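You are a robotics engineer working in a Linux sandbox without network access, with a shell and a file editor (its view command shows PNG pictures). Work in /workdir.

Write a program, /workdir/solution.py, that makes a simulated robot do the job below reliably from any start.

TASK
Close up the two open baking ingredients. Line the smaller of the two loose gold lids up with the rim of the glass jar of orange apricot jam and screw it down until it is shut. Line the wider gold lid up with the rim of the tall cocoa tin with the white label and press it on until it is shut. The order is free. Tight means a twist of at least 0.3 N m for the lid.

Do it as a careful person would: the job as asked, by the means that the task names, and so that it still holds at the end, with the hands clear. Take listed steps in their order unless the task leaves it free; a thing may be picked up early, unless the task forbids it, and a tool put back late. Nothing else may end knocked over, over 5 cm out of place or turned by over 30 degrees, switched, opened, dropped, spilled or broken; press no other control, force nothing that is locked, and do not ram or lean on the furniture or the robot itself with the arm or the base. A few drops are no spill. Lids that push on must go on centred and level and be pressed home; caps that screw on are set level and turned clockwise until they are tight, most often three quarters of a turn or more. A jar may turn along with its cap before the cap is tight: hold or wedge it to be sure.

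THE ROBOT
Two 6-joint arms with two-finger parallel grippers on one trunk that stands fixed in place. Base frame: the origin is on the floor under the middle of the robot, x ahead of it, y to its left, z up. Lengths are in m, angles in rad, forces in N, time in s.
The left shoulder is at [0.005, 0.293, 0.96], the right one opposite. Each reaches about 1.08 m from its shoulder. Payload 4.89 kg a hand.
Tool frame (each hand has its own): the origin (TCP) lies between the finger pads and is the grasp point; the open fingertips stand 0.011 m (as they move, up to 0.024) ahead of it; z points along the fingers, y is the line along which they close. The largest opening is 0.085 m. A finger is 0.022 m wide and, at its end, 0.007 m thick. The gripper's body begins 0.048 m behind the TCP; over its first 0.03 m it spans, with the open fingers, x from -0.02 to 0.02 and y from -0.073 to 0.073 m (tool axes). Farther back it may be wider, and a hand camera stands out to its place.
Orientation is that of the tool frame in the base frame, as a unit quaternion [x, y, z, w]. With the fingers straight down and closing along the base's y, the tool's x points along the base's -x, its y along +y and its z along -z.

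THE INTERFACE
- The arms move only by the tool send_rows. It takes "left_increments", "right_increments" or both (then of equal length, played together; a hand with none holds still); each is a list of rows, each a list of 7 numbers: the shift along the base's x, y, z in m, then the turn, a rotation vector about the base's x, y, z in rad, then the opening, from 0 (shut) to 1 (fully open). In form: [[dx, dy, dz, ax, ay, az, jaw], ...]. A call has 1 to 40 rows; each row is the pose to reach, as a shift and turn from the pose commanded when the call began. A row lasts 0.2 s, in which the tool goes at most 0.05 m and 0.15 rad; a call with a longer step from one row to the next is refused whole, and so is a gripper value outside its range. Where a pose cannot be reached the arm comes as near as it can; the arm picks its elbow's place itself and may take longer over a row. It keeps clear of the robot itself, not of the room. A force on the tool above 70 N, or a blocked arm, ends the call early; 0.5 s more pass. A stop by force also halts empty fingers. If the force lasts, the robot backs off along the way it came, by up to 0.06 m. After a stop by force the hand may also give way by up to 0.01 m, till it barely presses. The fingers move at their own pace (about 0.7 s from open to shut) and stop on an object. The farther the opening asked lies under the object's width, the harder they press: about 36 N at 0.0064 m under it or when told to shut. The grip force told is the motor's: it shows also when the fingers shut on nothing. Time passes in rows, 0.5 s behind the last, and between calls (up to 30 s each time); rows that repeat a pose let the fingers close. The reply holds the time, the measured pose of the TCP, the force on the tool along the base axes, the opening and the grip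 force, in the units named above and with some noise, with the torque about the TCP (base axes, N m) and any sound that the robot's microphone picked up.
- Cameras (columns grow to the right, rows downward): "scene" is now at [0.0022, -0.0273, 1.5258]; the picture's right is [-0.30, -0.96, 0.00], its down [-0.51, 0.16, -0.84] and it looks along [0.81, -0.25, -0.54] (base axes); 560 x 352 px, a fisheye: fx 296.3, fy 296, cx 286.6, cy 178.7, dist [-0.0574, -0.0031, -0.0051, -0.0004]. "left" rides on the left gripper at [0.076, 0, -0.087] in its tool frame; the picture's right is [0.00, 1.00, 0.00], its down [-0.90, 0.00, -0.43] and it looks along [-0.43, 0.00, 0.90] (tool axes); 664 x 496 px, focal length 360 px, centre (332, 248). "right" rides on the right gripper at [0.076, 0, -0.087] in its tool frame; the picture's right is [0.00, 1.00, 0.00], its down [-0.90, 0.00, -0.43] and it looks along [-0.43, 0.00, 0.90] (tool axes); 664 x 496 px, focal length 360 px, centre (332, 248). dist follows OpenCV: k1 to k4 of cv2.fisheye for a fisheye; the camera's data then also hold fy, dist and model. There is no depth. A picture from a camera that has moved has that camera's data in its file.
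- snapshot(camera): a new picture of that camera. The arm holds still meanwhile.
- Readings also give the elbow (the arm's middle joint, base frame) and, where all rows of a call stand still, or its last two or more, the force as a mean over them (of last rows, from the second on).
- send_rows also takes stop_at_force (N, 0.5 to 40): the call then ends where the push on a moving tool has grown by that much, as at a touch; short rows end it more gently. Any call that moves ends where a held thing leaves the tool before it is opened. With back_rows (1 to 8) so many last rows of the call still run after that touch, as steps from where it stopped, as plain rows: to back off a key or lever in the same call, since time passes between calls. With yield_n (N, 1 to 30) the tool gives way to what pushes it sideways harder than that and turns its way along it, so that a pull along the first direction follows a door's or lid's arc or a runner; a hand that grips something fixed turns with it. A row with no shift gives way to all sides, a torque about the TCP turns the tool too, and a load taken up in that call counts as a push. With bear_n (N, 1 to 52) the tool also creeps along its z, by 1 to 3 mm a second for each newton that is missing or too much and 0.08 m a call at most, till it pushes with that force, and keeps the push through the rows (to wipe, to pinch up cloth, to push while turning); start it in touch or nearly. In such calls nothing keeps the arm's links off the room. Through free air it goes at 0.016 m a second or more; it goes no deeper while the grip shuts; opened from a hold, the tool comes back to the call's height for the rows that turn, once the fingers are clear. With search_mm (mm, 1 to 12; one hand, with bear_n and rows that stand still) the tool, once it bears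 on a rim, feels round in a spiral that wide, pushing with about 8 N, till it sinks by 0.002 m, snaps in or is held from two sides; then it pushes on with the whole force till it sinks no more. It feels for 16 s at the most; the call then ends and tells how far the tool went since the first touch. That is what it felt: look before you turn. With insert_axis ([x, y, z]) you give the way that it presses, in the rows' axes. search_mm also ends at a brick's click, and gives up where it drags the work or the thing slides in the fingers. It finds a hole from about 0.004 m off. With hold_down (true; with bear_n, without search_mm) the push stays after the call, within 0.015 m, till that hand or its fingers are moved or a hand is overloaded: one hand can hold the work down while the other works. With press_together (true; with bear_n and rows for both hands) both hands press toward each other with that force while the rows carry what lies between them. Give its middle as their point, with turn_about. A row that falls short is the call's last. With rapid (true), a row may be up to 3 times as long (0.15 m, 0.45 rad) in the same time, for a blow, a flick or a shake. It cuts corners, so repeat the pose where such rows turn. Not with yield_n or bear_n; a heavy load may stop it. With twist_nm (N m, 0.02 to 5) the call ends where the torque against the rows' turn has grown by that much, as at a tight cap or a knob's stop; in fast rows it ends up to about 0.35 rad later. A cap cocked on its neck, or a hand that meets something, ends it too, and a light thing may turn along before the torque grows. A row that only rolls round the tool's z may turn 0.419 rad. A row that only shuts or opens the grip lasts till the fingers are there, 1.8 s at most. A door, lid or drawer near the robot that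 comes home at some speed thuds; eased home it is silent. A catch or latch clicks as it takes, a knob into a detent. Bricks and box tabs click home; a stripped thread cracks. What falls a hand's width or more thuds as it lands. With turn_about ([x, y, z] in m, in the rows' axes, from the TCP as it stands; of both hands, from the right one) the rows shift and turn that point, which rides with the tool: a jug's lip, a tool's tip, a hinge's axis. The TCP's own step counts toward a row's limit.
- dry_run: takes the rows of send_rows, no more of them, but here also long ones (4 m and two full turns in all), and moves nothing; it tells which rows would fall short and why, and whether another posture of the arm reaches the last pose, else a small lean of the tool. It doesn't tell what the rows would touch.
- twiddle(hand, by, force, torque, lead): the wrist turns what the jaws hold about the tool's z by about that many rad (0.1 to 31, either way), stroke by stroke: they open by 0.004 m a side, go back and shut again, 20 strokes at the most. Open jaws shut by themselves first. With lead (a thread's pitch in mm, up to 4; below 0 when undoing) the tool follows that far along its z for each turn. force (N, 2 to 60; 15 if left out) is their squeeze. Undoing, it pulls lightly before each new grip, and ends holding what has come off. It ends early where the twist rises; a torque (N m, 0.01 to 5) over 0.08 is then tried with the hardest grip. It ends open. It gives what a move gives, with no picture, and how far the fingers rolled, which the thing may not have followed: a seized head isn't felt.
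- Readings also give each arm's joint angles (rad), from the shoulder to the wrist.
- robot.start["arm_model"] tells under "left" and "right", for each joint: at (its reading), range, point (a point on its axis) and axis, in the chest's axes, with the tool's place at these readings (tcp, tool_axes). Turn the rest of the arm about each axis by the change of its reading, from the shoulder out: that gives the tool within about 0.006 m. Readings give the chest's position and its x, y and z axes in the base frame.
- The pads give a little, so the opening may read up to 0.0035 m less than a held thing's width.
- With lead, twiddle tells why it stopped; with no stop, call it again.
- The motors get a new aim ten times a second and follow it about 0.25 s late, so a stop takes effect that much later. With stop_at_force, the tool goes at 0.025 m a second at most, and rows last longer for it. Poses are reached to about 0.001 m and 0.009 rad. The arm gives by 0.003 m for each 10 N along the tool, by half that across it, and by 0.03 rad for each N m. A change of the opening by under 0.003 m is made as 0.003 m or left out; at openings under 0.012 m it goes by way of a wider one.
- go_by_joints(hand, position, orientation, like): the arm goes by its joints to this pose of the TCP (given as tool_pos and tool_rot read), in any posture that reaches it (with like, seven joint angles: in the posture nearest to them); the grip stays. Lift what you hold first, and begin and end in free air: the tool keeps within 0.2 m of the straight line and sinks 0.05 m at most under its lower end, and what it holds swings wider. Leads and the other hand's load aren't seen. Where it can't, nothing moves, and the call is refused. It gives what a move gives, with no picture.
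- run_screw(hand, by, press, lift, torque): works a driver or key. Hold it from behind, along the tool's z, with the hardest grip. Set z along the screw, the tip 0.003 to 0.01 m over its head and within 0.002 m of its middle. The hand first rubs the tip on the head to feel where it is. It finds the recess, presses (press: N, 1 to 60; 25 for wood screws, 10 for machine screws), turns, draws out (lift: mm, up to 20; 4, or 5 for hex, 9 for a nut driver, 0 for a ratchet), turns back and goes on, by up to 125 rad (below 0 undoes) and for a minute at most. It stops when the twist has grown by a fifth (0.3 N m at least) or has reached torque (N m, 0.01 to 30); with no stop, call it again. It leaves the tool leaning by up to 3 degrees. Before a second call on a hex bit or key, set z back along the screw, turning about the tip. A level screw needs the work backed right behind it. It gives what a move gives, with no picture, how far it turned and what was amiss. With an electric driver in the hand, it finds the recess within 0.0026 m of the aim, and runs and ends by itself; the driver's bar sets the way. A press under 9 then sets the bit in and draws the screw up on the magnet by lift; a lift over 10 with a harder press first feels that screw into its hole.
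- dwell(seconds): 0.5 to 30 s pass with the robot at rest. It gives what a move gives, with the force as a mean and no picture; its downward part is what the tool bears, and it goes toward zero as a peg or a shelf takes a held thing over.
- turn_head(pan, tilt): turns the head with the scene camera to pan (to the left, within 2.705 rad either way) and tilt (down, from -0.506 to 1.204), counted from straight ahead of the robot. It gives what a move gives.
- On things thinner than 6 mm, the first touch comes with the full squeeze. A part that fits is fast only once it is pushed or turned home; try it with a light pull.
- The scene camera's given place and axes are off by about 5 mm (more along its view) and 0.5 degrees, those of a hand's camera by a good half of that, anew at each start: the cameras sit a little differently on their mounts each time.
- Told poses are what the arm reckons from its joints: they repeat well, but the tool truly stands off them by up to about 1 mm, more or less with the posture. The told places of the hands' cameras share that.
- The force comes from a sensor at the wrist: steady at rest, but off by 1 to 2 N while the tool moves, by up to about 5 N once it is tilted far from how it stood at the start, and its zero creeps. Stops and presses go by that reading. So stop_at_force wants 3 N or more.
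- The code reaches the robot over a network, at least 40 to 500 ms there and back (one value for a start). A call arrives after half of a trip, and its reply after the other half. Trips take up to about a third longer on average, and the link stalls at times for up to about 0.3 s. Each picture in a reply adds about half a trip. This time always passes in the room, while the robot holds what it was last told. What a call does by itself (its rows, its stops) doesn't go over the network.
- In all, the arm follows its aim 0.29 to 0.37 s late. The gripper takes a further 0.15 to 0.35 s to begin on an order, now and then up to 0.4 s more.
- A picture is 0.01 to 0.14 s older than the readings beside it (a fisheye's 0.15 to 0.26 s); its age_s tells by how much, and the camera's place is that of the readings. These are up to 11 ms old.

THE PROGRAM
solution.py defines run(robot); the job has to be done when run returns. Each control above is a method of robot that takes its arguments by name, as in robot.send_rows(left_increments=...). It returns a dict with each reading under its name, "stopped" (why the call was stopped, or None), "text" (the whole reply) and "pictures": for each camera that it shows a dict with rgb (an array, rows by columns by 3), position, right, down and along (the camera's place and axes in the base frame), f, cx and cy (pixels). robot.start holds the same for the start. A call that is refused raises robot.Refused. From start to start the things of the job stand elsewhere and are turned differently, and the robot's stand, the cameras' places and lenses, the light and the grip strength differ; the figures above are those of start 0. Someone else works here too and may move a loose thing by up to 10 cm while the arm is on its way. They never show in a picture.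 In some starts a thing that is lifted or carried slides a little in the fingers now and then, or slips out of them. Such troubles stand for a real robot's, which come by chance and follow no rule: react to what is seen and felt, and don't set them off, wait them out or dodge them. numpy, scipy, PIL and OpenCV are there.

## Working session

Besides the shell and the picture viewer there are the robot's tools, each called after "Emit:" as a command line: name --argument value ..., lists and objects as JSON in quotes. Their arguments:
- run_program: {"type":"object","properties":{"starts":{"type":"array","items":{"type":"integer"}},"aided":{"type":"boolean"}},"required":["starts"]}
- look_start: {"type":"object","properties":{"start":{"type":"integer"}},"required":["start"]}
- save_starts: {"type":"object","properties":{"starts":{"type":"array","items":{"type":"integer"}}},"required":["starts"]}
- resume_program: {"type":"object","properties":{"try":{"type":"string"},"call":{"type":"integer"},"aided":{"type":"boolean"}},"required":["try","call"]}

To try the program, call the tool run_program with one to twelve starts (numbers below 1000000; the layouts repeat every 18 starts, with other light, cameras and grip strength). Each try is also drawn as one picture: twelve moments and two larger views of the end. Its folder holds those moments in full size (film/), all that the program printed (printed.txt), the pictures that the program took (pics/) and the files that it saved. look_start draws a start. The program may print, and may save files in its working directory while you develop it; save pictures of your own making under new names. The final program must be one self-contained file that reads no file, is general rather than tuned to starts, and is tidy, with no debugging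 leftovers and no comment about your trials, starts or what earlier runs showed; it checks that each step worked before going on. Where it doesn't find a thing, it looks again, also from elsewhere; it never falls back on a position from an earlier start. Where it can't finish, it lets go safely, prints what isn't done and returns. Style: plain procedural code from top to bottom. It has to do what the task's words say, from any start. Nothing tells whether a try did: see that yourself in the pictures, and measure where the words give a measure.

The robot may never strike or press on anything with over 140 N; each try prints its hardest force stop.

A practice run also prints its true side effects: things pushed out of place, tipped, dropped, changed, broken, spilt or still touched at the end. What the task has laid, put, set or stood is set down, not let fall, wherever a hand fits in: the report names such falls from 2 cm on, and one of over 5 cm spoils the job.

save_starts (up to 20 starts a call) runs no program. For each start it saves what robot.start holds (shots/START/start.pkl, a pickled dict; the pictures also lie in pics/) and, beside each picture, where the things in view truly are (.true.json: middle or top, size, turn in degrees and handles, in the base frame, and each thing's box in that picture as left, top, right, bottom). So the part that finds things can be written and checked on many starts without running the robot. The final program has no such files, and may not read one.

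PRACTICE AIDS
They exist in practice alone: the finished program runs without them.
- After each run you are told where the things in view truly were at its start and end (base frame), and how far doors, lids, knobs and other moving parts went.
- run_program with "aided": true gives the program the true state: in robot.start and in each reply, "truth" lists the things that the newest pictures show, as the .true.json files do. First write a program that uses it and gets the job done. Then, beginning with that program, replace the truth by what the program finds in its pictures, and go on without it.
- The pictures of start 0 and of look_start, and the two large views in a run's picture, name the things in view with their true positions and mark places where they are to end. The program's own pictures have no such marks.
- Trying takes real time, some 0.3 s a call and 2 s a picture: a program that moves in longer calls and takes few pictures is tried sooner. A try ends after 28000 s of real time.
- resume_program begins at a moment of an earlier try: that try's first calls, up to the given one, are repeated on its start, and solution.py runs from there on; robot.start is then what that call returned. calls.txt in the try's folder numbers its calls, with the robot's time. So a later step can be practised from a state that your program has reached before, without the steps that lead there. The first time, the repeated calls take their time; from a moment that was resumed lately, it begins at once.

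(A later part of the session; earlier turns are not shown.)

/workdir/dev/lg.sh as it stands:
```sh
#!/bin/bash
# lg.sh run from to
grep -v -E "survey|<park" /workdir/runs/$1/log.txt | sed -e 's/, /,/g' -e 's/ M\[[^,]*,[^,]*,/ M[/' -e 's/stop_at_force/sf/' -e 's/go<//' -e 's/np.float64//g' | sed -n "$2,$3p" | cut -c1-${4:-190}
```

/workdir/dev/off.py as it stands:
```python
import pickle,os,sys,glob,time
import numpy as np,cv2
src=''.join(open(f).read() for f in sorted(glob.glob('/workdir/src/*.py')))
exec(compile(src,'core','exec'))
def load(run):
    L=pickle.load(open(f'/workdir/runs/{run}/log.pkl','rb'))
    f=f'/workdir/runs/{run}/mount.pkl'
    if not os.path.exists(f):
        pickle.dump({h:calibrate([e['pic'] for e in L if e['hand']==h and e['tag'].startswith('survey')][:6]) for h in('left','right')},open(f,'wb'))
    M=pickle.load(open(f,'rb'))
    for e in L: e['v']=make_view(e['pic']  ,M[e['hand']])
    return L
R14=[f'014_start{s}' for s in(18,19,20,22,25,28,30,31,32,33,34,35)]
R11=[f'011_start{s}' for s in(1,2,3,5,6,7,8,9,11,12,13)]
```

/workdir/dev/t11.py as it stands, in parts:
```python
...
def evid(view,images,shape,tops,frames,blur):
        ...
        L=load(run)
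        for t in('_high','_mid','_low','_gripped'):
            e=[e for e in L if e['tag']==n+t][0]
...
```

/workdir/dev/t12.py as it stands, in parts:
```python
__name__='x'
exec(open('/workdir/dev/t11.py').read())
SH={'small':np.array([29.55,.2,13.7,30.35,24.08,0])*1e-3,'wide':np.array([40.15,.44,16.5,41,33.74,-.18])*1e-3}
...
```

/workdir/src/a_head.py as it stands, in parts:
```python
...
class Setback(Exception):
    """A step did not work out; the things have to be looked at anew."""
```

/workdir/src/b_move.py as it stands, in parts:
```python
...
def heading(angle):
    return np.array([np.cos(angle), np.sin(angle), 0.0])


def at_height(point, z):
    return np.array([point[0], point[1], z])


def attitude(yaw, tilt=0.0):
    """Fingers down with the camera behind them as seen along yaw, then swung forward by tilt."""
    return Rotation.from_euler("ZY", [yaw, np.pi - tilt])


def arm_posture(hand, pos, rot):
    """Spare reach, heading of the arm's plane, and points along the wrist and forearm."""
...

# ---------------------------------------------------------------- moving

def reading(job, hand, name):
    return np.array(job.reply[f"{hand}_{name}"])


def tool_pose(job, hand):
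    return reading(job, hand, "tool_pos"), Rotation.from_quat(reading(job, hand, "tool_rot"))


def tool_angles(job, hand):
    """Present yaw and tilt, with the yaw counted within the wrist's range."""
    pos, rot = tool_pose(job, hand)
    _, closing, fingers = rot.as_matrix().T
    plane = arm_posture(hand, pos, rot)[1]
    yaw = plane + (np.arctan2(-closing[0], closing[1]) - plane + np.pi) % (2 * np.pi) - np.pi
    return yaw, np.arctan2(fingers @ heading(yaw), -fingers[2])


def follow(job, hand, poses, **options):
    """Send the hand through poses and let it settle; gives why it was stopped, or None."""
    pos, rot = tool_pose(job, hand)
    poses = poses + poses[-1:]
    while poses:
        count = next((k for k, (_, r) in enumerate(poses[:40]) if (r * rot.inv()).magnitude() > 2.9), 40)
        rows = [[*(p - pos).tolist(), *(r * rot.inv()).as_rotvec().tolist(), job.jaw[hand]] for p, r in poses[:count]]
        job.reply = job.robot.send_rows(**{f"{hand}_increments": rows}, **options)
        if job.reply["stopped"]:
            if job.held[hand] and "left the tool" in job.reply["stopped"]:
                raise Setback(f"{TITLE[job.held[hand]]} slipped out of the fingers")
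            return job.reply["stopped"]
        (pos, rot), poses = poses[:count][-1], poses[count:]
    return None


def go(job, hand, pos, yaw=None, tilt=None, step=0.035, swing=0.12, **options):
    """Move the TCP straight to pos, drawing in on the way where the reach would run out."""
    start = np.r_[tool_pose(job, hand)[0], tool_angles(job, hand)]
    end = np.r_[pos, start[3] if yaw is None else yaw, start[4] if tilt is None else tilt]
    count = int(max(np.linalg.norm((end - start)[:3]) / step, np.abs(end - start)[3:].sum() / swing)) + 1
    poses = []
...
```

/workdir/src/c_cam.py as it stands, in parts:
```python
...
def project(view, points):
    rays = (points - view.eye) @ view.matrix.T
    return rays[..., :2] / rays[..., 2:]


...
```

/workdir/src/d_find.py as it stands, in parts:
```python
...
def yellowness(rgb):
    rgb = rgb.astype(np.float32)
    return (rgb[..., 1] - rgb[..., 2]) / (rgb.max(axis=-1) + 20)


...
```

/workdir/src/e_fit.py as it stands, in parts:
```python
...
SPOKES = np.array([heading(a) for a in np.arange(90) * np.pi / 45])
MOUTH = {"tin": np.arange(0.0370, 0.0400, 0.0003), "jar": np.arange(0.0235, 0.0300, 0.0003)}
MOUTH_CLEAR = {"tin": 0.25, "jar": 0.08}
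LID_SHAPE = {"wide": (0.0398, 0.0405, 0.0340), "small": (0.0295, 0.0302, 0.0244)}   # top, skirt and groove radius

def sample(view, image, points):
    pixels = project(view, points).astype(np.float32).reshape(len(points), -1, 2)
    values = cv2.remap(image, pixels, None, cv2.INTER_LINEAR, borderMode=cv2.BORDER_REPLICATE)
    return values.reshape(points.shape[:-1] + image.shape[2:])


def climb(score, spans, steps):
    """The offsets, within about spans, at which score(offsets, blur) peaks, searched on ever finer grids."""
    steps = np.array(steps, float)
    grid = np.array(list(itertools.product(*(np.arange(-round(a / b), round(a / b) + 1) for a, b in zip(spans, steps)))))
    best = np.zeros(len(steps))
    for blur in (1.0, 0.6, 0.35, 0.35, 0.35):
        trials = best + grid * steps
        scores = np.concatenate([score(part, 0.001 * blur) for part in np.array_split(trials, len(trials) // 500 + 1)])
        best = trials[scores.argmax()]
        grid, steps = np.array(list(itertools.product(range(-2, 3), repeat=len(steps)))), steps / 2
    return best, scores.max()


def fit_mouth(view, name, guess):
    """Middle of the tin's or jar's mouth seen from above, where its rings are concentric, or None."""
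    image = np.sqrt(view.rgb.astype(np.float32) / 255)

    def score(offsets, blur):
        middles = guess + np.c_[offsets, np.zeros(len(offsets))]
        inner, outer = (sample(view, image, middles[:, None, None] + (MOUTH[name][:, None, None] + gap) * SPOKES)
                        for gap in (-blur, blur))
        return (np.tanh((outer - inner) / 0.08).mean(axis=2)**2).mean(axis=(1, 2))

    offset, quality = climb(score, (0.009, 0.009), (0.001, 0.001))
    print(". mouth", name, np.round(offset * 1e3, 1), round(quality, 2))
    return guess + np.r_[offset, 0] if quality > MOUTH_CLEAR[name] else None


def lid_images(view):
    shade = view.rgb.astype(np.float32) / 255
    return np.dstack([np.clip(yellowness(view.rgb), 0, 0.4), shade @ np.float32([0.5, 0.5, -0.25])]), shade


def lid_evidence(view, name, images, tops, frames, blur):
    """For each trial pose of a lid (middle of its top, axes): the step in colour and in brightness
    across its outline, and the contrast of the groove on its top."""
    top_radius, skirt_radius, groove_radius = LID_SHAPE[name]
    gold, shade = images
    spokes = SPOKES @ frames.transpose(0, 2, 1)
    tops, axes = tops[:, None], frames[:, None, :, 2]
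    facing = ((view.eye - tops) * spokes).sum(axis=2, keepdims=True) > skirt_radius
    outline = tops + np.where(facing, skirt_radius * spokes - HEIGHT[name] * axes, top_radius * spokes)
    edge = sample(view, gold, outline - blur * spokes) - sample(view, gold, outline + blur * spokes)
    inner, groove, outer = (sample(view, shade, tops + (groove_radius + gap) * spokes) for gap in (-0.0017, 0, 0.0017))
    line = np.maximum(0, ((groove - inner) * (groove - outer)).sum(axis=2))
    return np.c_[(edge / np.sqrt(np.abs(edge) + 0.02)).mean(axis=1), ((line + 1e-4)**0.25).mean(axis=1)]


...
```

```bash
cd /workdir; cat > dev/t13.py <<'EOF'
__name__='x'
exec(open('/workdir/dev/t11.py').read())
np.set_printoptions(suppress=True,linewidth=200)
SH={'small':np.array([29.55,.2,13.7,30.35,24.08,0])*1e-3,'wide':np.array([40.15,.44,16.5,41,33.74,-.18])*1e-3}
def rim(view,n,top,frame):
    R,rho,H,Rb,gr,gd=SH[n]
    spokes=SPOKES@frame.T; axis=frame[:,2]
    sight=view.eye-top-R*spokes
    out,up=(sight*spokes).sum(1,keepdims=True),(sight@axis)[:,None]
    return top+np.where(out>0,Rb*spokes-H*axis,R*spokes),(up*spokes-out*axis)/np.hypot(out,up)
GAP=np.arange(-12,12.01,0.1)*1e-3
def edges(view,pts,nrm,reach):
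    y=np.clip(yellowness(view.rgb),0,CL); g=GAP[np.abs(GAP)<=reach+0.001]
    prof=sample(view,y,pts[:,None]+g[:,None]*nrm[:,None])
    d=-cv2.Sobel(cv2.GaussianBlur(prof,(0,0),4,sigmaY=0.01),-1,1,0,ksize=1)[:,10:-10]
    return g[10:-10][d.argmax(1)],d.max(1)
def pose(e,o):
    rot=Rotation.from_quat(e['rot'])
    return np.array(e['tcp'])+rot.apply(o[:3]),(rot*Rotation.from_euler('Y',np.pi+o[3])).as_matrix()
def track(e,n,o,bias,ok,free):
    v=e['v']; o=o.copy()
    for reach in(0.011,0.006,0.003,0.0015,0.001):
        p,nr=rim(v,n,*pose(e,o)); p=p+bias[:,None]*nr
        d,s=edges(v,p,nr,reach); tgt=p+d[:,None]*nr
        use=ok&(s>0.01)
        px=project(v,tgt); pn=project(v,tgt+1e-3*nr)-px; pn/=np.linalg.norm(pn,axis=1)[:,None]
        def res(q):
            oo=o.copy(); oo[free]=q; a,b=rim(v,n,*pose(e,oo))
            return ((project(v,a+bias[:,None]*b)-px)*pn).sum(1)[use]
        r=least_squares(res,o[free],loss='cauchy',f_scale=reach*500,x_scale=np.array([1e-3,1e-3,1e-3,.02])[free]); o[free]=r.x
    return o,np.median(np.abs(r.fun)),use.sum()
CL=float(sys.argv[1])
E={}
for run in R11:
    L=load(run)
    for n,vv in(('wide','tin'),('small','jar')):
        G=[[e for e in L if e['tag']==t] for t in(n+'_gripped',n+'_lift1',n+'_lift2',vv+'_beside',vv+'_hover')]; G=[g[0] for g in G if g]
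        if not G: continue
        e=G[0]; rot=Rotation.from_quat(e['rot']); c=at_height(e['truth'][n]['centre'],0.9+HEIGHT[n]); im=lid_images(e['v'])
        o,q=climb(lambda o,b:evid(e['v'],im,SH[n],c+np.c_[o,0*o[:,0]],np.tile(np.eye(3),(len(o),1,1)),b)@W,(0.004,0.004),(0.001,0.001))
        o0=np.r_[rot.inv().apply(c+np.r_[o,0]-e['tcp']),-np.arcsin(rot.apply([1,0,0])[2])]
        p,nr=rim(e['v'],n,*pose(e,o0)); bias,s=edges(e['v'],p,nr,0.0015); ok=(s>0.01)&(np.abs(bias)<0.0014)
        t0=rot.inv().apply(np.array(e['truth'][n]['centre'])-e['tcp'])
        for k,g in enumerate(G[1:]):
            t=Rotation.from_quat(g['rot']).inv().apply(np.array(g['truth'][n]['centre'])-g['tcp'])-t0
            a=track(g,n,o0,bias,ok,[0,1,2,3]); b=track(g,n,o0,bias,ok,[0,1,2])
            if np.abs(t).max()>0.002: print(run,g['tag'],(t*1e3).round(),((a[0]-o0)*1e3).round(1),round(a[1],2),a[2],((b[0]-o0)*1e3).round(1),round(b[1],2))
            else: E.setdefault((n,k),[]).append(np.r_[(a[0]-o0)*1e3,a[1],(b[0]-o0)[:3]*1e3,b[1],a[2]])
for k,v in E.items(): print(k,'mean',np.mean(v,0).round(2),'\n          maxabs',np.abs(v).max(0).round(2))
EOF
python dev/t13.py 0.4
```

```text
011_start5 tin_beside [ 32. 176. 150.] [  2.8   3.8 -17.  418.7] 0.26 10 [1.8 0.8 2.4 0. ] 1.04
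011_start8 jar_beside [ -0.   0. -10.] [ -1.8   0.7  -5.2 -90.8] 0.83 79 [ 0.1 -0.4 -9.3  0. ] 0.8
011_start8 jar_hover [  1.   0. -20.] [   4.7   -0.   -15.5 -352.6] 1.21 55 [  5.7   0.  -12.2   0. ] 2.19
011_start11 small_lift1 [-0.  0. -5.] [-3.5 -1.8  2.1  3.1] 1.03 75 [-3.5 -1.8  2.3  0. ] 1.04
011_start11 small_lift2 [ 0. -0. -5.] [  0.3  -0.5  -4.7 128.1] 0.83 71 [-3.  -2.2  1.4  0. ] 0.99
011_start11 jar_beside [ 0. -1. -4.] [  0.6  -0.   -4.3 122.8] 0.9 75 [-2.4  1.5  0.8  0. ] 1.39
011_start11 jar_hover [-0. -1. -5.] [   3.9    0.     1.8 -226. ] 0.85 61 [ 4.9  1.3 -4.3  0. ] 1.55
011_start12 tin_hover [  9. 216. 112.] [   1.5    1.1    9.9 -168.9] 0.51 14 [ 2.7 -1.4 -2.6  0. ] 1.14
011_start12 jar_beside [ 0.  0. -5.] [  -3.8    3.     3.2 -125.6] 0.74 58 [-4.1  2.8  2.   0. ] 1.06
011_start12 jar_hover [ 0.  0. -5.] [   2.     2.1    2.7 -313.3] 1.83 55 [0.9 1.5 0.2 0. ] 1.33
('wide', 0) mean [  0.53   0.06   1.14 -74.9    0.52  -0.21  -0.01  -0.     0.34  73.55] 
          maxabs [  8.26   1.02  11.46 873.94   1.38   0.5    0.49   0.62   0.44  84.  ]
('wide', 1) mean [  0.11   0.11   1.59 -45.41   0.65  -0.87  -0.1    2.09   0.52  74.09] 
          maxabs [  8.27   0.87  12.13 871.62   1.44   2.07   1.2    6.94   0.84  85.  ]
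('wide', 2) mean [   0.12   -0.13    4.98 -117.69    0.81   -1.63    0.      4.96    0.81   69.  ] 
          maxabs [  8.54   1.38  13.51 925.63   1.13   4.29   1.52  11.91   1.21  83.  ]
('wide', 3) mean [   1.25    0.03    8.91 -238.86    0.99   -1.24    0.02    4.37    0.86   64.89] 
          maxabs [  10.31    0.98   16.74 1079.38    1.6     3.15    1.02   11.02    1.6    83.  ]
('small', 0) mean [-0.69 -0.05  1.07 34.44  0.48 -0.76 -0.04  1.4   0.48 71.7 ] 
          maxabs [  4.4    0.51  10.3  150.01   1.24   5.31   0.51  12.34   0.87  85.  ]
('small', 1) mean [  0.11  -0.04   1.5  -86.04   0.61  -0.82  -0.2    1.65   0.59  69.4 ] 
          maxabs [  5.96   2.51   8.5  870.52   1.03   5.08   2.4    8.41   1.13  85.  ]
('small', 2) mean [  -0.05    0.69    4.85 -184.01    0.91   -1.05    0.39    2.95    0.84   72.62] 
          maxabs [  3.08   1.92  11.25 846.1    1.36   5.19   1.96  12.99   1.54  87.  ]
('small', 3) mean [   2.69    0.55    4.31 -237.96    1.4    -0.94    0.41    4.2     1.17   68.88] 
          maxabs [  5.24   1.17  14.27 326.83   1.99   3.76   1.94  18.97   2.08  84.  ]
```

```bash
cd /workdir; cat > dev/t14.py <<'EOF'
exec(open('/workdir/dev/off.py').read())
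rows=[]
for run,tags in(('011_start11',('small_gripped','small_lift1','jar_beside','wide_gripped','tin_beside')),('011_start2',('small_gripped','small_lift1','jar_beside','wide_gripped','tin_beside'))):
    L=load(run); a=[];b=[]
    for t in tags:
        e=[e for e in L if e['tag']==t][0]; c=e['pic']['rgb'][190:430,185:480]
        a.append(c[:,:,::-1]); y=np.clip(yellowness(c)/0.6*255,0,255).astype(np.uint8); b.append(np.dstack([y]*3))
    rows+=[np.hstack(a),np.hstack(b)]
cv2.imwrite('dev/m.png',np.vstack(rows))
EOF
python dev/t14.py
```

```text
(no output)
```

View /workdir/dev/m.png

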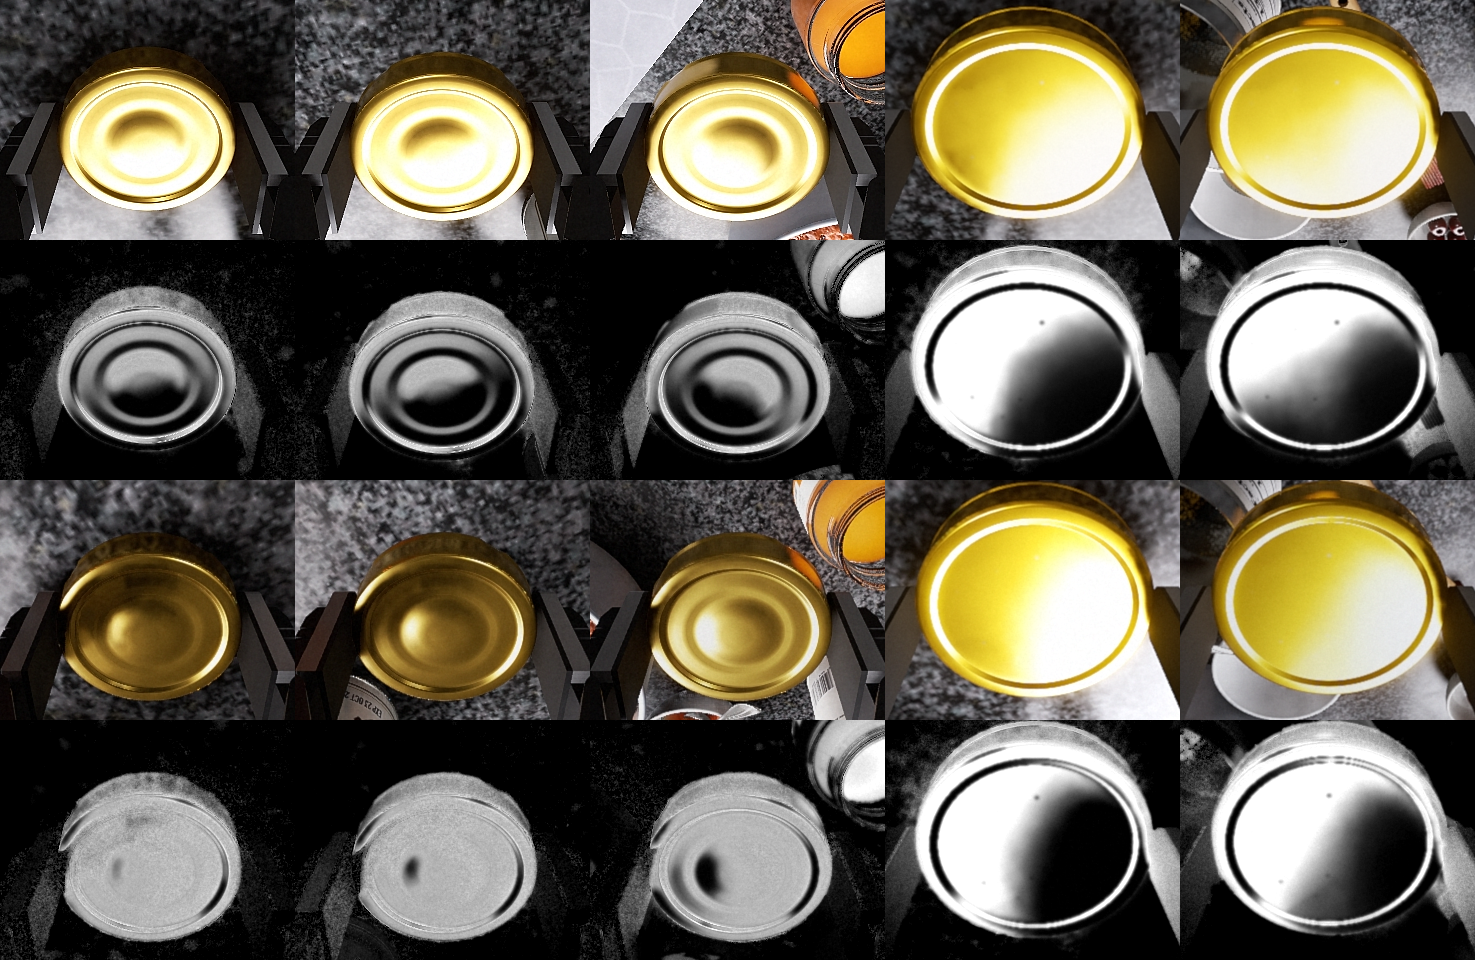

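```bash
cd /workdir; cat > dev/t15.py <<'EOF'
__name__='x'
exec(open('/workdir/dev/t11.py').read())
np.set_printoptions(suppress=True,linewidth=200)
SH={'small':np.array([29.55,.2,13.7,30.35,24.08,0])*1e-3,'wide':np.array([40.15,.44,16.5,41,33.74,-.18])*1e-3}
def fit(e,n,o0,spans,steps):
    v=e['v']; im=lid_images(v); pos=np.array(e['tcp']); rot=Rotation.from_quat(e['rot'])
    def sc(o,b):
        o=o+o0
        return evid(v,im,SH[n],pos+rot.apply(o[:,:3]),(rot*Rotation.from_euler('Y',np.pi+o[:,3:])).as_matrix(),b)@W
    return climb(sc,spans,steps)
CASES=[]
for run in R11:
    L=load(run)
    for n,vv in(('wide','tin'),('small','jar')):
        G=[[e for e in L if e['tag']==t] for t in(n+'_gripped',n+'_lift2',vv+'_beside',vv+'_hover')]; G=[g[0] for g in G if g]
        if not G: continue
        e=G[0]; rot=Rotation.from_quat(e['rot']); c=at_height(e['truth'][n]['centre'],0.9+HEIGHT[n]); im=lid_images(e['v'])
        o,q=climb(lambda o,b:evid(e['v'],im,SH[n],c+np.c_[o,0*o[:,0]],np.tile(np.eye(3),(len(o),1,1)),b)@W,(0.004,0.004),(0.001,0.001))
        o0=np.r_[rot.inv().apply(c+np.r_[o,0]-e['tcp']),-np.arcsin(rot.apply([1,0,0])[2])]
        t0=rot.inv().apply(np.array(e['truth'][n]['centre'])-e['tcp'])
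        for g in G[1:]:
            t=Rotation.from_quat(g['rot']).inv().apply(np.array(g['truth'][n]['centre'])-g['tcp'])-t0
            CASES.append((run,n,g,o0,t))
for run,k,o0 in(('015_start0',31,[-.0003,.0003,.0059,0]),('015_start0',32,[-.0003,.0003,.0059,0]),('015_start1',32,[0,.0003,.0055,0])):
    CASES.append((run,'small',load(run)[k],np.array(o0),np.zeros(3)))
E={}
for run,n,g,o0,t in CASES:
    a=fit(g,n,o0,(.001,0,0,0),(.0005,.0005,1e-9,1e-9))
    b=fit(g,n,o0,(.014,0,.022,0),(.0007,.0005,.0007,1e-9))
    c=fit(g,n,o0,(.014,0,.022,.4),(.001,.0005,.001,.05))
    line=np.r_[a[0][:2]*1e3,a[1],b[0][:3]*1e3,b[1]-a[1],c[0]*1e3,c[1]-a[1]]
    if np.abs(t).max()>0.002 or run[:3]=='015': print(run,g['tag'][:12],(t*1e3).round(),line.round(2))
    else: E.setdefault((n,g['tag']),[]).append(line)
for k,v in E.items(): print(k,'mean',np.mean(v,0).round(2),'\n          maxabs',np.abs(v).max(0).round(2))
EOF
time python dev/t15.py
```

```text
011_start5 tin_beside [ 32. 176. 150.] [ -0.06   0.31   0.29  10.76   0.12  -8.62   0.09  15.19  -0.19 -18.88 309.38   0.11]
011_start8 jar_beside [ -0.   0. -10.] [  1.22   0.06   0.53   0.74  -0.34 -10.06   0.93   0.44  -0.38  -9.56 -15.62   0.95]
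011_start8 jar_hover [  1.   0. -20.] [  1.09  -0.56   0.36   3.02  -0.31 -23.01   0.72   1.38  -0.62 -21.12 -37.5    0.74]
011_start11 small_lift2 [ 0. -0. -5.] [ 1.53 -0.59  0.44 -0.26 -0.62 -4.46  0.97 -0.44 -0.62 -4.25 -3.12  0.97]
011_start11 jar_beside [ 0. -1. -4.] [-1.94  0.    0.7   0.   -0.81 -3.98  0.82  0.   -0.81 -4.    0.    0.82]
011_start11 jar_hover [-0. -1. -5.] [  1.25  -0.25   0.57  -0.48  -0.25  -4.24   0.78   0.56  -0.12  -4.87 -12.5    0.84]
011_start12 tin_hover [  9. 216. 112.] [-0.09 -0.88  0.35 10.06 -0.69 18.81  0.42 10.5  -0.88 18.88 75.    0.49]
011_start12 jar_beside [ 0.  0. -5.] [ 0.03 -0.62  0.45  0.74  0.34 -5.29  0.87  1.    0.28 -5.75 12.5   0.88]
011_start12 jar_hover [ 0.  0. -5.] [  1.34  -0.72   0.48   1.36   0.12  -5.51   0.71   3.06   0.09  -5.12 -84.38   0.61]
015_start0 look_down_on [0. 0. 0.] [  0.12   0.16   1.01  -1.66   0.38   3.5    0.15  -1.56   0.34   3.62 -15.62   0.16]
015_start0 lower_lid<pu [0. 0. 0.] [   0.53    0.69    0.75   -1.31    0.06    2.36    0.06    2.31   -0.06    3.5  -153.12    0.17]
015_start1 look_down_on [0. 0. 0.] [   0.16    0.28    0.94    0.31    0.34   -0.31    0.02    2.      0.44    2.81 -246.88   -0.13]
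('wide', 'wide_lift2') mean [ 0.01  0.1   1.4  -0.33 -0.04  0.29  0.11 -0.3  -0.04  0.39 -4.83  0.12] 
          maxabs [ 0.84  0.47  1.84  1.14  0.91  2.14  0.46  1.19  0.91  2.31 28.12  0.49]
('wide', 'tin_beside') mean [ 0.06  0.15  1.47 -0.2   0.03  0.18  0.1  -0.2   0.01  0.33 -5.62  0.11] 
          maxabs [ 1.28  0.66  1.72  0.92  0.62  1.79  0.63  1.    0.59  2.   15.63  0.63]
('wide', 'tin_hover') mean [-0.05 -0.03  1.53 -0.27 -0.13  0.08  0.11 -0.29 -0.17  0.32 -7.64  0.11] 
          maxabs [ 0.69  0.44  1.77  1.05  0.47  2.06  0.47  1.13  0.66  2.25 15.63  0.47]
('small', 'small_lift2') mean [ 0.09  0.03  1.28  0.47  0.   -0.41  0.04  0.51  0.01 -0.43 -1.25  0.04] 
          maxabs [ 0.94  0.5   1.49  1.36  0.47  1.18  0.11  1.38  0.5   1.19 15.62  0.11]
('small', 'jar_beside') mean [ 0.34  0.05  1.43  0.57 -0.11 -0.26  0.    0.43 -0.05 -0.22  1.17  0.03] 
          maxabs [ 1.19  0.91  1.61  2.1   0.31  2.71  0.3   1.88  0.44  2.37 18.75  0.14]
('small', 'jar_hover') mean [ -0.14   0.05   1.18   1.08   0.17  -1.2    0.1    1.17   0.12  -1.04 -10.55   0.13] 
          maxabs [ 0.94  0.28  1.36  2.62  0.44  1.97  0.27  2.56  0.44  2.06 25.    0.27]
real	1m10.742s
user	1m10.584s
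sys	0m0.296s
```

```bash
cd /workdir; python - <<'EOF'
import re
p='src/b_move.py'; s=open(p).read()
i=s.index('# ---------------------------------------------------------------- moving')
s=s[:i]+'''# ---------------------------------------------------------------- moving

def reading(job, hand, name):
    return np.array(job.reply[f"{hand}_{name}"])


def tool_pose(job, hand):
    return reading(job, hand, "tool_pos"), Rotation.from_quat(reading(job, hand, "tool_rot"))


def tool_height(job, hand):
    return reading(job, hand, "tool_pos")[2]


def tool_angles(job, hand):
    """The yaw and tilt that the hand aims at, with the yaw counted within the wrist's range."""
    pos, rot = job.aim[hand]
    _, closing, fingers = rot.as_matrix().T
    plane = arm_posture(hand, pos, rot)[1]
    yaw = plane + (np.arctan2(-closing[0], closing[1]) - plane + np.pi) % (2 * np.pi) - np.pi
    return yaw, np.arctan2(fingers @ heading(yaw), -fingers[2])


def rows_for(job, hand, poses):
    pos, rot = job.aim[hand]
    return {f"{hand}_increments": [[*(p - pos).tolist(), *(r * rot.inv()).as_rotvec().tolist(), job.jaw[hand]]
                                   for p, r in poses]}


def update_aim(job, hand, pos, rot):
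    """Keep track of the commanded pose: the arm scatters about it, and leaves it only when it is stopped."""
    true_pos, true_rot = tool_pose(job, hand)
    miss = true_pos - pos
    job.aim[hand] = (pos + miss * np.where(np.abs(miss) > 0.0012, 1.0, 0.25),
                     true_rot if (true_rot * rot.inv()).magnitude() > 0.012 else rot)


def follow(job, hand, poses, **options):
    """Send the hand through poses and let it settle; gives why it was stopped, or None."""
    poses, stopped = poses + poses[-1:], None
    while poses and not stopped:
        turns = [(rot * job.aim[hand][1].inv()).magnitude() for _, rot in poses[:40]]
        count = next((k for k, turn in enumerate(turns) if turn > 2.9), len(turns))
        job.reply = job.robot.send_rows(**rows_for(job, hand, poses[:count]), **options)
        update_aim(job, hand, *poses[count - 1])
        poses, stopped = poses[count:], job.reply["stopped"]
    if stopped and job.held[hand] and "left the tool" in stopped:
        raise Setback(f"{TITLE[job.held[hand]]} slipped out of the fingers")
    return stopped


def go(job, hand, pos, yaw=None, tilt=None, step=0.035, swing=0.12, **options):
    """Move the TCP straight to pos, drawing in on the way where the reach would run out."""
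    start = np.r_[job.aim[hand][0], tool_angles(job, hand)]
    end = np.r_[pos, start[3] if yaw is None else yaw, start[4] if tilt is None else tilt]
    count = int(max(np.linalg.norm((end - start)[:3]) / step, np.abs(end - start)[3:].sum() / swing)) + 1
    poses = []
    for point in np.linspace(start, end, count + 1)[1:]:
        rot = attitude(*point[3:])
        spare, plane, _ = arm_posture(hand, point[:3], rot)
        poses.append((point[:3] - 1.2 * max(0.0, SPARE_REACH / 2 - spare) * heading(plane), rot))
    return follow(job, hand, poses, **options)


def go_level(job, hand, z, **options):
    """Move straight up or down to height z."""
    return go(job, hand, at_height(job.aim[hand][0], z), **options)


def settle_at(job, hand, pos, yaw=None, tilt=None, **options):
    """Move through free air and make sure of arriving."""
    for _ in range(3):
        stopped = go(job, hand, pos, yaw, tilt, **options)
        if stopped and "left the tool" not in stopped:
            raise Setback(f"the {hand} hand was stopped: {stopped}")
        if np.abs(tool_pose(job, hand)[0] - pos).max() < 0.0012:
            return
    raise Setback(f"the {hand} hand falls short of its aim")


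def rise(job, hand):
    for _ in range(2):
        if tool_height(job, hand) < TRAVEL - 0.008:
            go_level(job, hand, TRAVEL, step=0.02)


def travel(job, hand, pos, yaw, tilt):
    """Go to a pose at or above travel height, rising first."""
    rise(job, hand)
    settle_at(job, hand, pos, yaw, tilt)


def park(job, hand):
    if np.linalg.norm(tool_pose(job, hand)[0] - PARK[hand]) > 0.02:
        travel(job, hand, PARK[hand], 0.0, 0.0)


def set_jaw(job, hand, opening):
    """Open or shut the fingers; gives the width that they come to."""
    job.jaw[hand] = opening
    follow(job, hand, [job.aim[hand]] * 2)
    return float(reading(job, hand, "grip_width"))


def feel_down(job, hand, z, step=0.002, force=4):
    """Sink toward height z; tells whether something was touched on the way."""
    return bool(go_level(job, hand, z, step=step, stop_at_force=force))


def bear_down(job, hand, force, rows):
    """Push straight down with force for a while and ease off; gives the TCP's height and the moment under load."""
    follow(job, hand, [job.aim[hand]] * rows, bear_n=force, insert_axis=[0, 0, -1])
    loaded = tool_height(job, hand), reading(job, hand, "moment")
    ease_off(job, hand)
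    return loaded


def ease_off(job, hand):
    """Take back the push that the arm's give has stored."""
    go_level(job, hand, tool_height(job, hand) + 0.00058 * max(0.0, reading(job, hand, "wrist_force")[2]))


'''
open(p,'w').write(s)

p='src/e_fit.py'; s=open(p).read()
s=s.replace('''LID_SHAPE = {"wide": (0.0398, 0.0405, 0.0340), "small": (0.0295, 0.0302, 0.0244)}   # top, skirt and groove radius''',
'''LID_SHAPE = {"wide": (0.0400, 0.0410, 0.0165, 0.0338),      # top radius, skirt radius and depth, groove radius
             "small": (0.0295, 0.0303, 0.0137, 0.0241)}''')
s=s.replace("top_radius, skirt_radius, groove_radius = LID_SHAPE[name]","top_radius, skirt_radius, skirt_depth, groove_radius = LID_SHAPE[name]").replace("skirt_radius * spokes - HEIGHT[name] * axes","skirt_radius * spokes - skirt_depth * axes")
i=s.index('def lid_evidence')
s=s[:i]+'''def lid_evidence(view, name, images, tops, frame, blur):
    """For each trial place of a lid's top, with its axes along frame: the step in colour and in
    brightness across its outline, and the contrast of the groove on its top."""
    top_radius, skirt_radius, skirt_depth, groove_radius = LID_SHAPE[name]
    gold, shade = images
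    tops, spokes = tops[:, None], frame.apply(SPOKES)
    facing = ((view.eye - tops) * spokes).sum(axis=2, keepdims=True) > skirt_radius
    outline = tops + np.where(facing, skirt_radius * spokes - skirt_depth * frame.apply(UP), top_radius * spokes)
    edge = sample(view, gold, outline - blur * spokes) - sample(view, gold, outline + blur * spokes)
    inner, groove, outer = (sample(view, shade, tops + (groove_radius + gap) * spokes) for gap in (-0.0017, 0, 0.0017))
    line = np.maximum(0, ((groove - inner) * (groove - outer)).sum(axis=2))
    return np.c_[(edge / np.sqrt(np.abs(edge) + 0.02)).mean(axis=1), ((line + 1e-4)**0.25).mean(axis=1)]


def fit_lid(view, name, guess, frame, spans, axes=Rotation.identity()):
    """The middle of the lid's top, sought within spans of guess along axes, and how well it fits there."""
    images = lid_images(view)

    def score(offsets, blur):
        return lid_evidence(view, name, images, guess + axes.apply(offsets), frame, blur) @ [0.5, 1, 1.5]

    offset, quality = climb(score, spans)
    print(". lid", name, np.round(offset * 1e3, 1), round(quality, 2))
    return guess + axes.apply(offset), quality


def fit_lying_lid(view, name, guess, span):
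    """Middle of the top of a lid that lies level within span of guess, or None."""
    top, quality = fit_lid(view, name, guess, Rotation.identity(), (span, span, 0))
    return top if quality > LID_CLEAR else None


def track_held_lid(job, hand, view):
    """Update where the lid sits in the fingers; tells whether it has slid."""
    pos, rot = tool_pose(job, hand)
    offset, tilt = job.grip[hand]
    known = (view, job.held[hand], pos + rot.apply(offset), rot * attitude(0.0, tilt).inv())
    stayed, stayed_quality = fit_lid(*known, (0.001, 0.001, 0), rot)
    moved, moved_quality = fit_lid(*known, (0.014, 0.001, 0.022), rot)
    slid = moved_quality > stayed_quality + 0.3
    job.grip[hand] = rot.inv().apply((moved if slid else stayed) - pos), tilt
    if max(moved_quality, stayed_quality) < LID_CLEAR:
        raise Setback("the lid does not sit between the fingers as it should")
    return slid


'''
s=s.replace('''def climb(score, spans, steps):
    """The offsets, within about spans, at which score(offsets, blur) peaks, searched on ever finer grids."""
    steps = np.array(steps, float)
    grid = np.array(list(itertools.product(*(np.arange(-round(a / b), round(a / b) + 1) for a, b in zip(spans, steps)))))
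    best = np.zeros(len(steps))
    for blur in (1.0, 0.6, 0.35, 0.35, 0.35):
        trials = best + grid * steps
        scores = np.concatenate([score(part, 0.001 * blur) for part in np.array_split(trials, len(trials) // 500 + 1)])
        best = trials[scores.argmax()]
        grid, steps = np.array(list(itertools.product(range(-2, 3), repeat=len(steps)))), steps / 2
    return best, scores.max()
''','''def climb(score, spans):
    """The offset, within about spans, at which score(offsets, blur) peaks, searched on ever finer grids."""
    best, step, counts = np.zeros(3), 0.0008, np.round(np.array(spans) / 0.0008)
    for blur in (0.001, 0.0006, 0.00035, 0.00035):
        trials = best + step * np.array(list(itertools.product(*(np.arange(-n, n + 1) for n in counts))))
        scores = np.concatenate([score(part, blur) for part in np.array_split(trials, len(trials) // 500 + 1)])
        best, step, counts = trials[scores.argmax()], step / 2, 2 * np.sign(counts)
    return best, scores.max()
''')
s=s.replace('''        middles = guess + np.c_[offsets, np.zeros(len(offsets))]
        inner, outer = (sample(view, image, middles[:, None, None] + (MOUTH[name][:, None, None] + gap) * SPOKES)
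''','''        inner, outer = (sample(view, image, guess + offsets[:, None, None] + (MOUTH[name][:, None, None] + gap) * SPOKES)
''').replace("climb(score, (0.009, 0.009), (0.001, 0.001))","climb(score, (0.01, 0.01, 0))").replace("guess + np.r_[offset, 0] if quality > MOUTH","guess + offset if quality > MOUTH")
s=s.replace('LID_SHAPE = {','LID_CLEAR = 0.7\nLID_SHAPE = {',1)
open(p,'w').write(s)
EOF
cat dev/t9.py | head -30; dev/lg.sh 015_start10 1 40 200 | grep -v find
```

```text
exec(open('/workdir/dev/off.py').read())
import json
LAY={}
for s in range(18):
    T={}
    for f in glob.glob(f'/workdir/shots/{s}/pics/*.true.json'):
        for t in json.load(open(f))['things']:
            n=t['name']
            if n=='lid': n='wide' if max(t['size'])>.075 else 'small'
            T[n.split()[-1]]=t['centre'][:2]
    T.setdefault('small',[.72,-.04]); T.setdefault('wide',np.add(T['small'],[.01,.17]))
    LAY[s]={n:at_height(T[n],COUNTER+HEIGHT[n]) for n in HEIGHT}
if __name__=='__main__':
  for s,P in LAY.items():
    job=SimpleNamespace(places=dict(P)); o=[]
    for lid in VESSEL:
        seat=P[VESSEL[lid]]+SEAT[lid]*UP
        p=choose_carry(job,lid,P[lid],seat,sorted(SIDE,key=lambda h:np.linalg.norm(seat-SHOULDER[h]))); o.append(p and (p[0],*np.round(p[1:],2).tolist())); job.places[lid]=seat
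    y=choose_hold(job,P['jar'])
    print(s,o,y and (round(np.degrees(y)),round(min(clearance(job,'left',p,attitude(y,HOLD_TILT),('jar','small')) for p in hold_path(P['jar'],y)[1:]),3)))
. plan ('right',-0.18,(-1.9655689098640168),(-2.1382232112021753))
#27 t60.8 travel<look_down_on<locate_lid<pick_u r  p[0.6971,0.0677,1.0803] F[0.0,-0.4,0.0] M[-0.01] w0.0853/0.2 
#28 pic12 look_down_on<locate_lid<pick_up<put_on<close_tin
. lid wide [ 2.7 -0.3] [0.5  0.73 0.56]
#29 t62.8 travel<pick_up<put_on<close_tin r  p[0.7292,0.1302,1.0795] F[0.4,-0.2,0.0] M[0.01] w0.0853/0.0 
#30 t69.5 settle_at<aim_at_lid<pick_up<put_on<c r sf=6 p[0.7297,0.1297,0.9377] F[1.0,-0.3,0.0] M[0.04] w0.0853/0.0 
#31 t70.8 settle_at<aim_at_lid<pick_up<put_on<c r sf=6 p[0.7299,0.1306,0.937] F[1.0,0.1,0.1] M[0.03] w0.0853/0.1 
#32 t72.0 settle_at<aim_at_lid<pick_up<put_on<c r sf=6 p[0.7297,0.1301,0.9372] F[0.2,0.4,-0.5] M[-0.01] w0.0853/0.0 
#33 pic13 aim_at_lid<pick_up<put_on<close_tin
. lid wide [0.4 0.2] [0.6  0.5  0.34]
#34 t73.6 settle_at<aim_at_lid<pick_up<put_on<c r  p[0.7301,0.1306,0.9339] F[0.6,0.0,-0.4] M[0.01] w0.0853/0.0 
#35 t74.8 settle_at<aim_at_lid<pick_up<put_on<c r  p[0.7302,0.1308,0.9354] F[0.2,0.1,-0.2] M[0.0] w0.0853/0.1 
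#36 t76.1 settle_at<aim_at_lid<pick_up<put_on<c r  p[0.7298,0.1297,0.9352] F[0.4,0.2,-0.3] M[0.0] w0.0853/0.1 
#37 t80.2 feel_down<pick_up<put_on<close_tin r sf=4 p[0.7299,0.1297,0.9227] F[0.4,0.2,-0.3] M[0.01] w0.0856/0.3 ['stopped in row 17 (right hand): the force on the tool changed by as much as was asked'
#38 t81.8 pick_up<put_on<close_tin r  p[0.7302,0.1298,0.9371] F[0.3,0.2,-0.9] M[-0.01] w0.0856/0.3 
#39 t83.3 settle_at<aim_at_lid<pick_up<put_on<c r sf=6 p[0.7306,0.1297,0.9369] F[0.4,0.1,-0.1] M[-0.02] w0.0856/0.3 
#40 t84.5 settle_at<aim_at_lid<pick_up<put_on<c r sf=6 p[0.7299,0.1313,0.9366] F[0.0,-0.5,-0.5] M[-0.01] w0.0856/0.4 
#41 t85.7 settle_at<aim_at_lid<pick_up<put_on<c r sf=6 p[0.7295,0.1302,0.9378] F[0.6,-0.4,-1.0] M[0.01] w0.0856/0.5 
#42 pic14 aim_at_lid<pick_up<put_on<close_tin
. lid wide [-8.8 -4.9] [0.19 0.18 0.21]
setback: the wide lid is no longer where it was
#43 t88.8 rise<get_clear r  p[0.7298,0.1303,1.0798] F[0.7,-0.5,-0.4] M[0.01] w0.0856/0.1 
```

```bash
cd /workdir; cat > dev/t16.py <<'EOF'
exec(open('/workdir/dev/off.py').read())
import io,contextlib
rng=np.random.default_rng(0); np.set_printoptions(suppress=True,linewidth=200)
S={}
def add(k,v): S.setdefault(k,[]).append(v)
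I=Rotation.identity()
with contextlib.redirect_stdout(io.StringIO()):
  for run in R14+R11:
    for e in load(run):
        for n in('wide','small'):
            if n not in e['truth']: continue
            c=at_height(e['truth'][n]['centre'],0.9+HEIGHT[n]); px=project(e['v'],c)
            kind='top' if e['tag']=='over' and abs(px[0]-332)<30 and 50<px[1]<150 else 'low' if e['tag']==n+'_low' else None
            if not kind: continue
            p,q=fit_lid(e['v'],n,c+np.r_[rng.uniform(-.005,.005,2),0],I,(.012,.012,0)); add((n,kind,'true'),q); add((n,kind,'err'),np.linalg.norm(p-c)*1e3)
            for d in(0.02,0.035,0.06):
                p,q=fit_lid(e['v'],n,c+d*heading(rng.uniform(0,7)),I,(.012,.012,0)); add((n,kind,d),q)
for k,v in S.items(): print(k,len(v),np.round([min(v),np.median(v),max(v)],2))
EOF
python dev/t16.py
```

```text
('small', 'top', 'true') 24 [1.19 1.29 1.4 ]
('small', 'top', 'err') 24 [0.23 0.67 1.44]
('small', 'top', 0.02) 24 [0.4  0.56 0.72]
('small', 'top', 0.035) 24 [0.35 0.47 0.56]
('small', 'top', 0.06) 24 [0.4  0.48 0.61]
('wide', 'top', 'true') 24 [1.12 1.37 1.63]
('wide', 'top', 'err') 24 [0.22 0.93 2.08]
('wide', 'top', 0.02) 24 [0.34 0.55 1.02]
('wide', 'top', 0.035) 24 [0.32 0.4  0.45]
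('wide', 'top', 0.06) 24 [0.29 0.46 0.56]
('wide', 'low', 'true') 13 [1.35 1.66 1.9 ]
('wide', 'low', 'err') 13 [0.11 0.92 2.02]
('wide', 'low', 0.02) 13 [0.38 0.55 0.95]
('wide', 'low', 0.035) 13 [0.3  0.37 0.46]
('wide', 'low', 0.06) 13 [0.32 0.44 0.51]
('small', 'low', 'true') 11 [1.13 1.46 1.62]
('small', 'low', 'err') 11 [0.3  0.92 2.55]
('small', 'low', 0.02) 11 [0.42 0.5  0.67]
('small', 'low', 0.035) 11 [0.26 0.43 0.52]
('small', 'low', 0.06) 11 [0.3  0.42 0.46]
```

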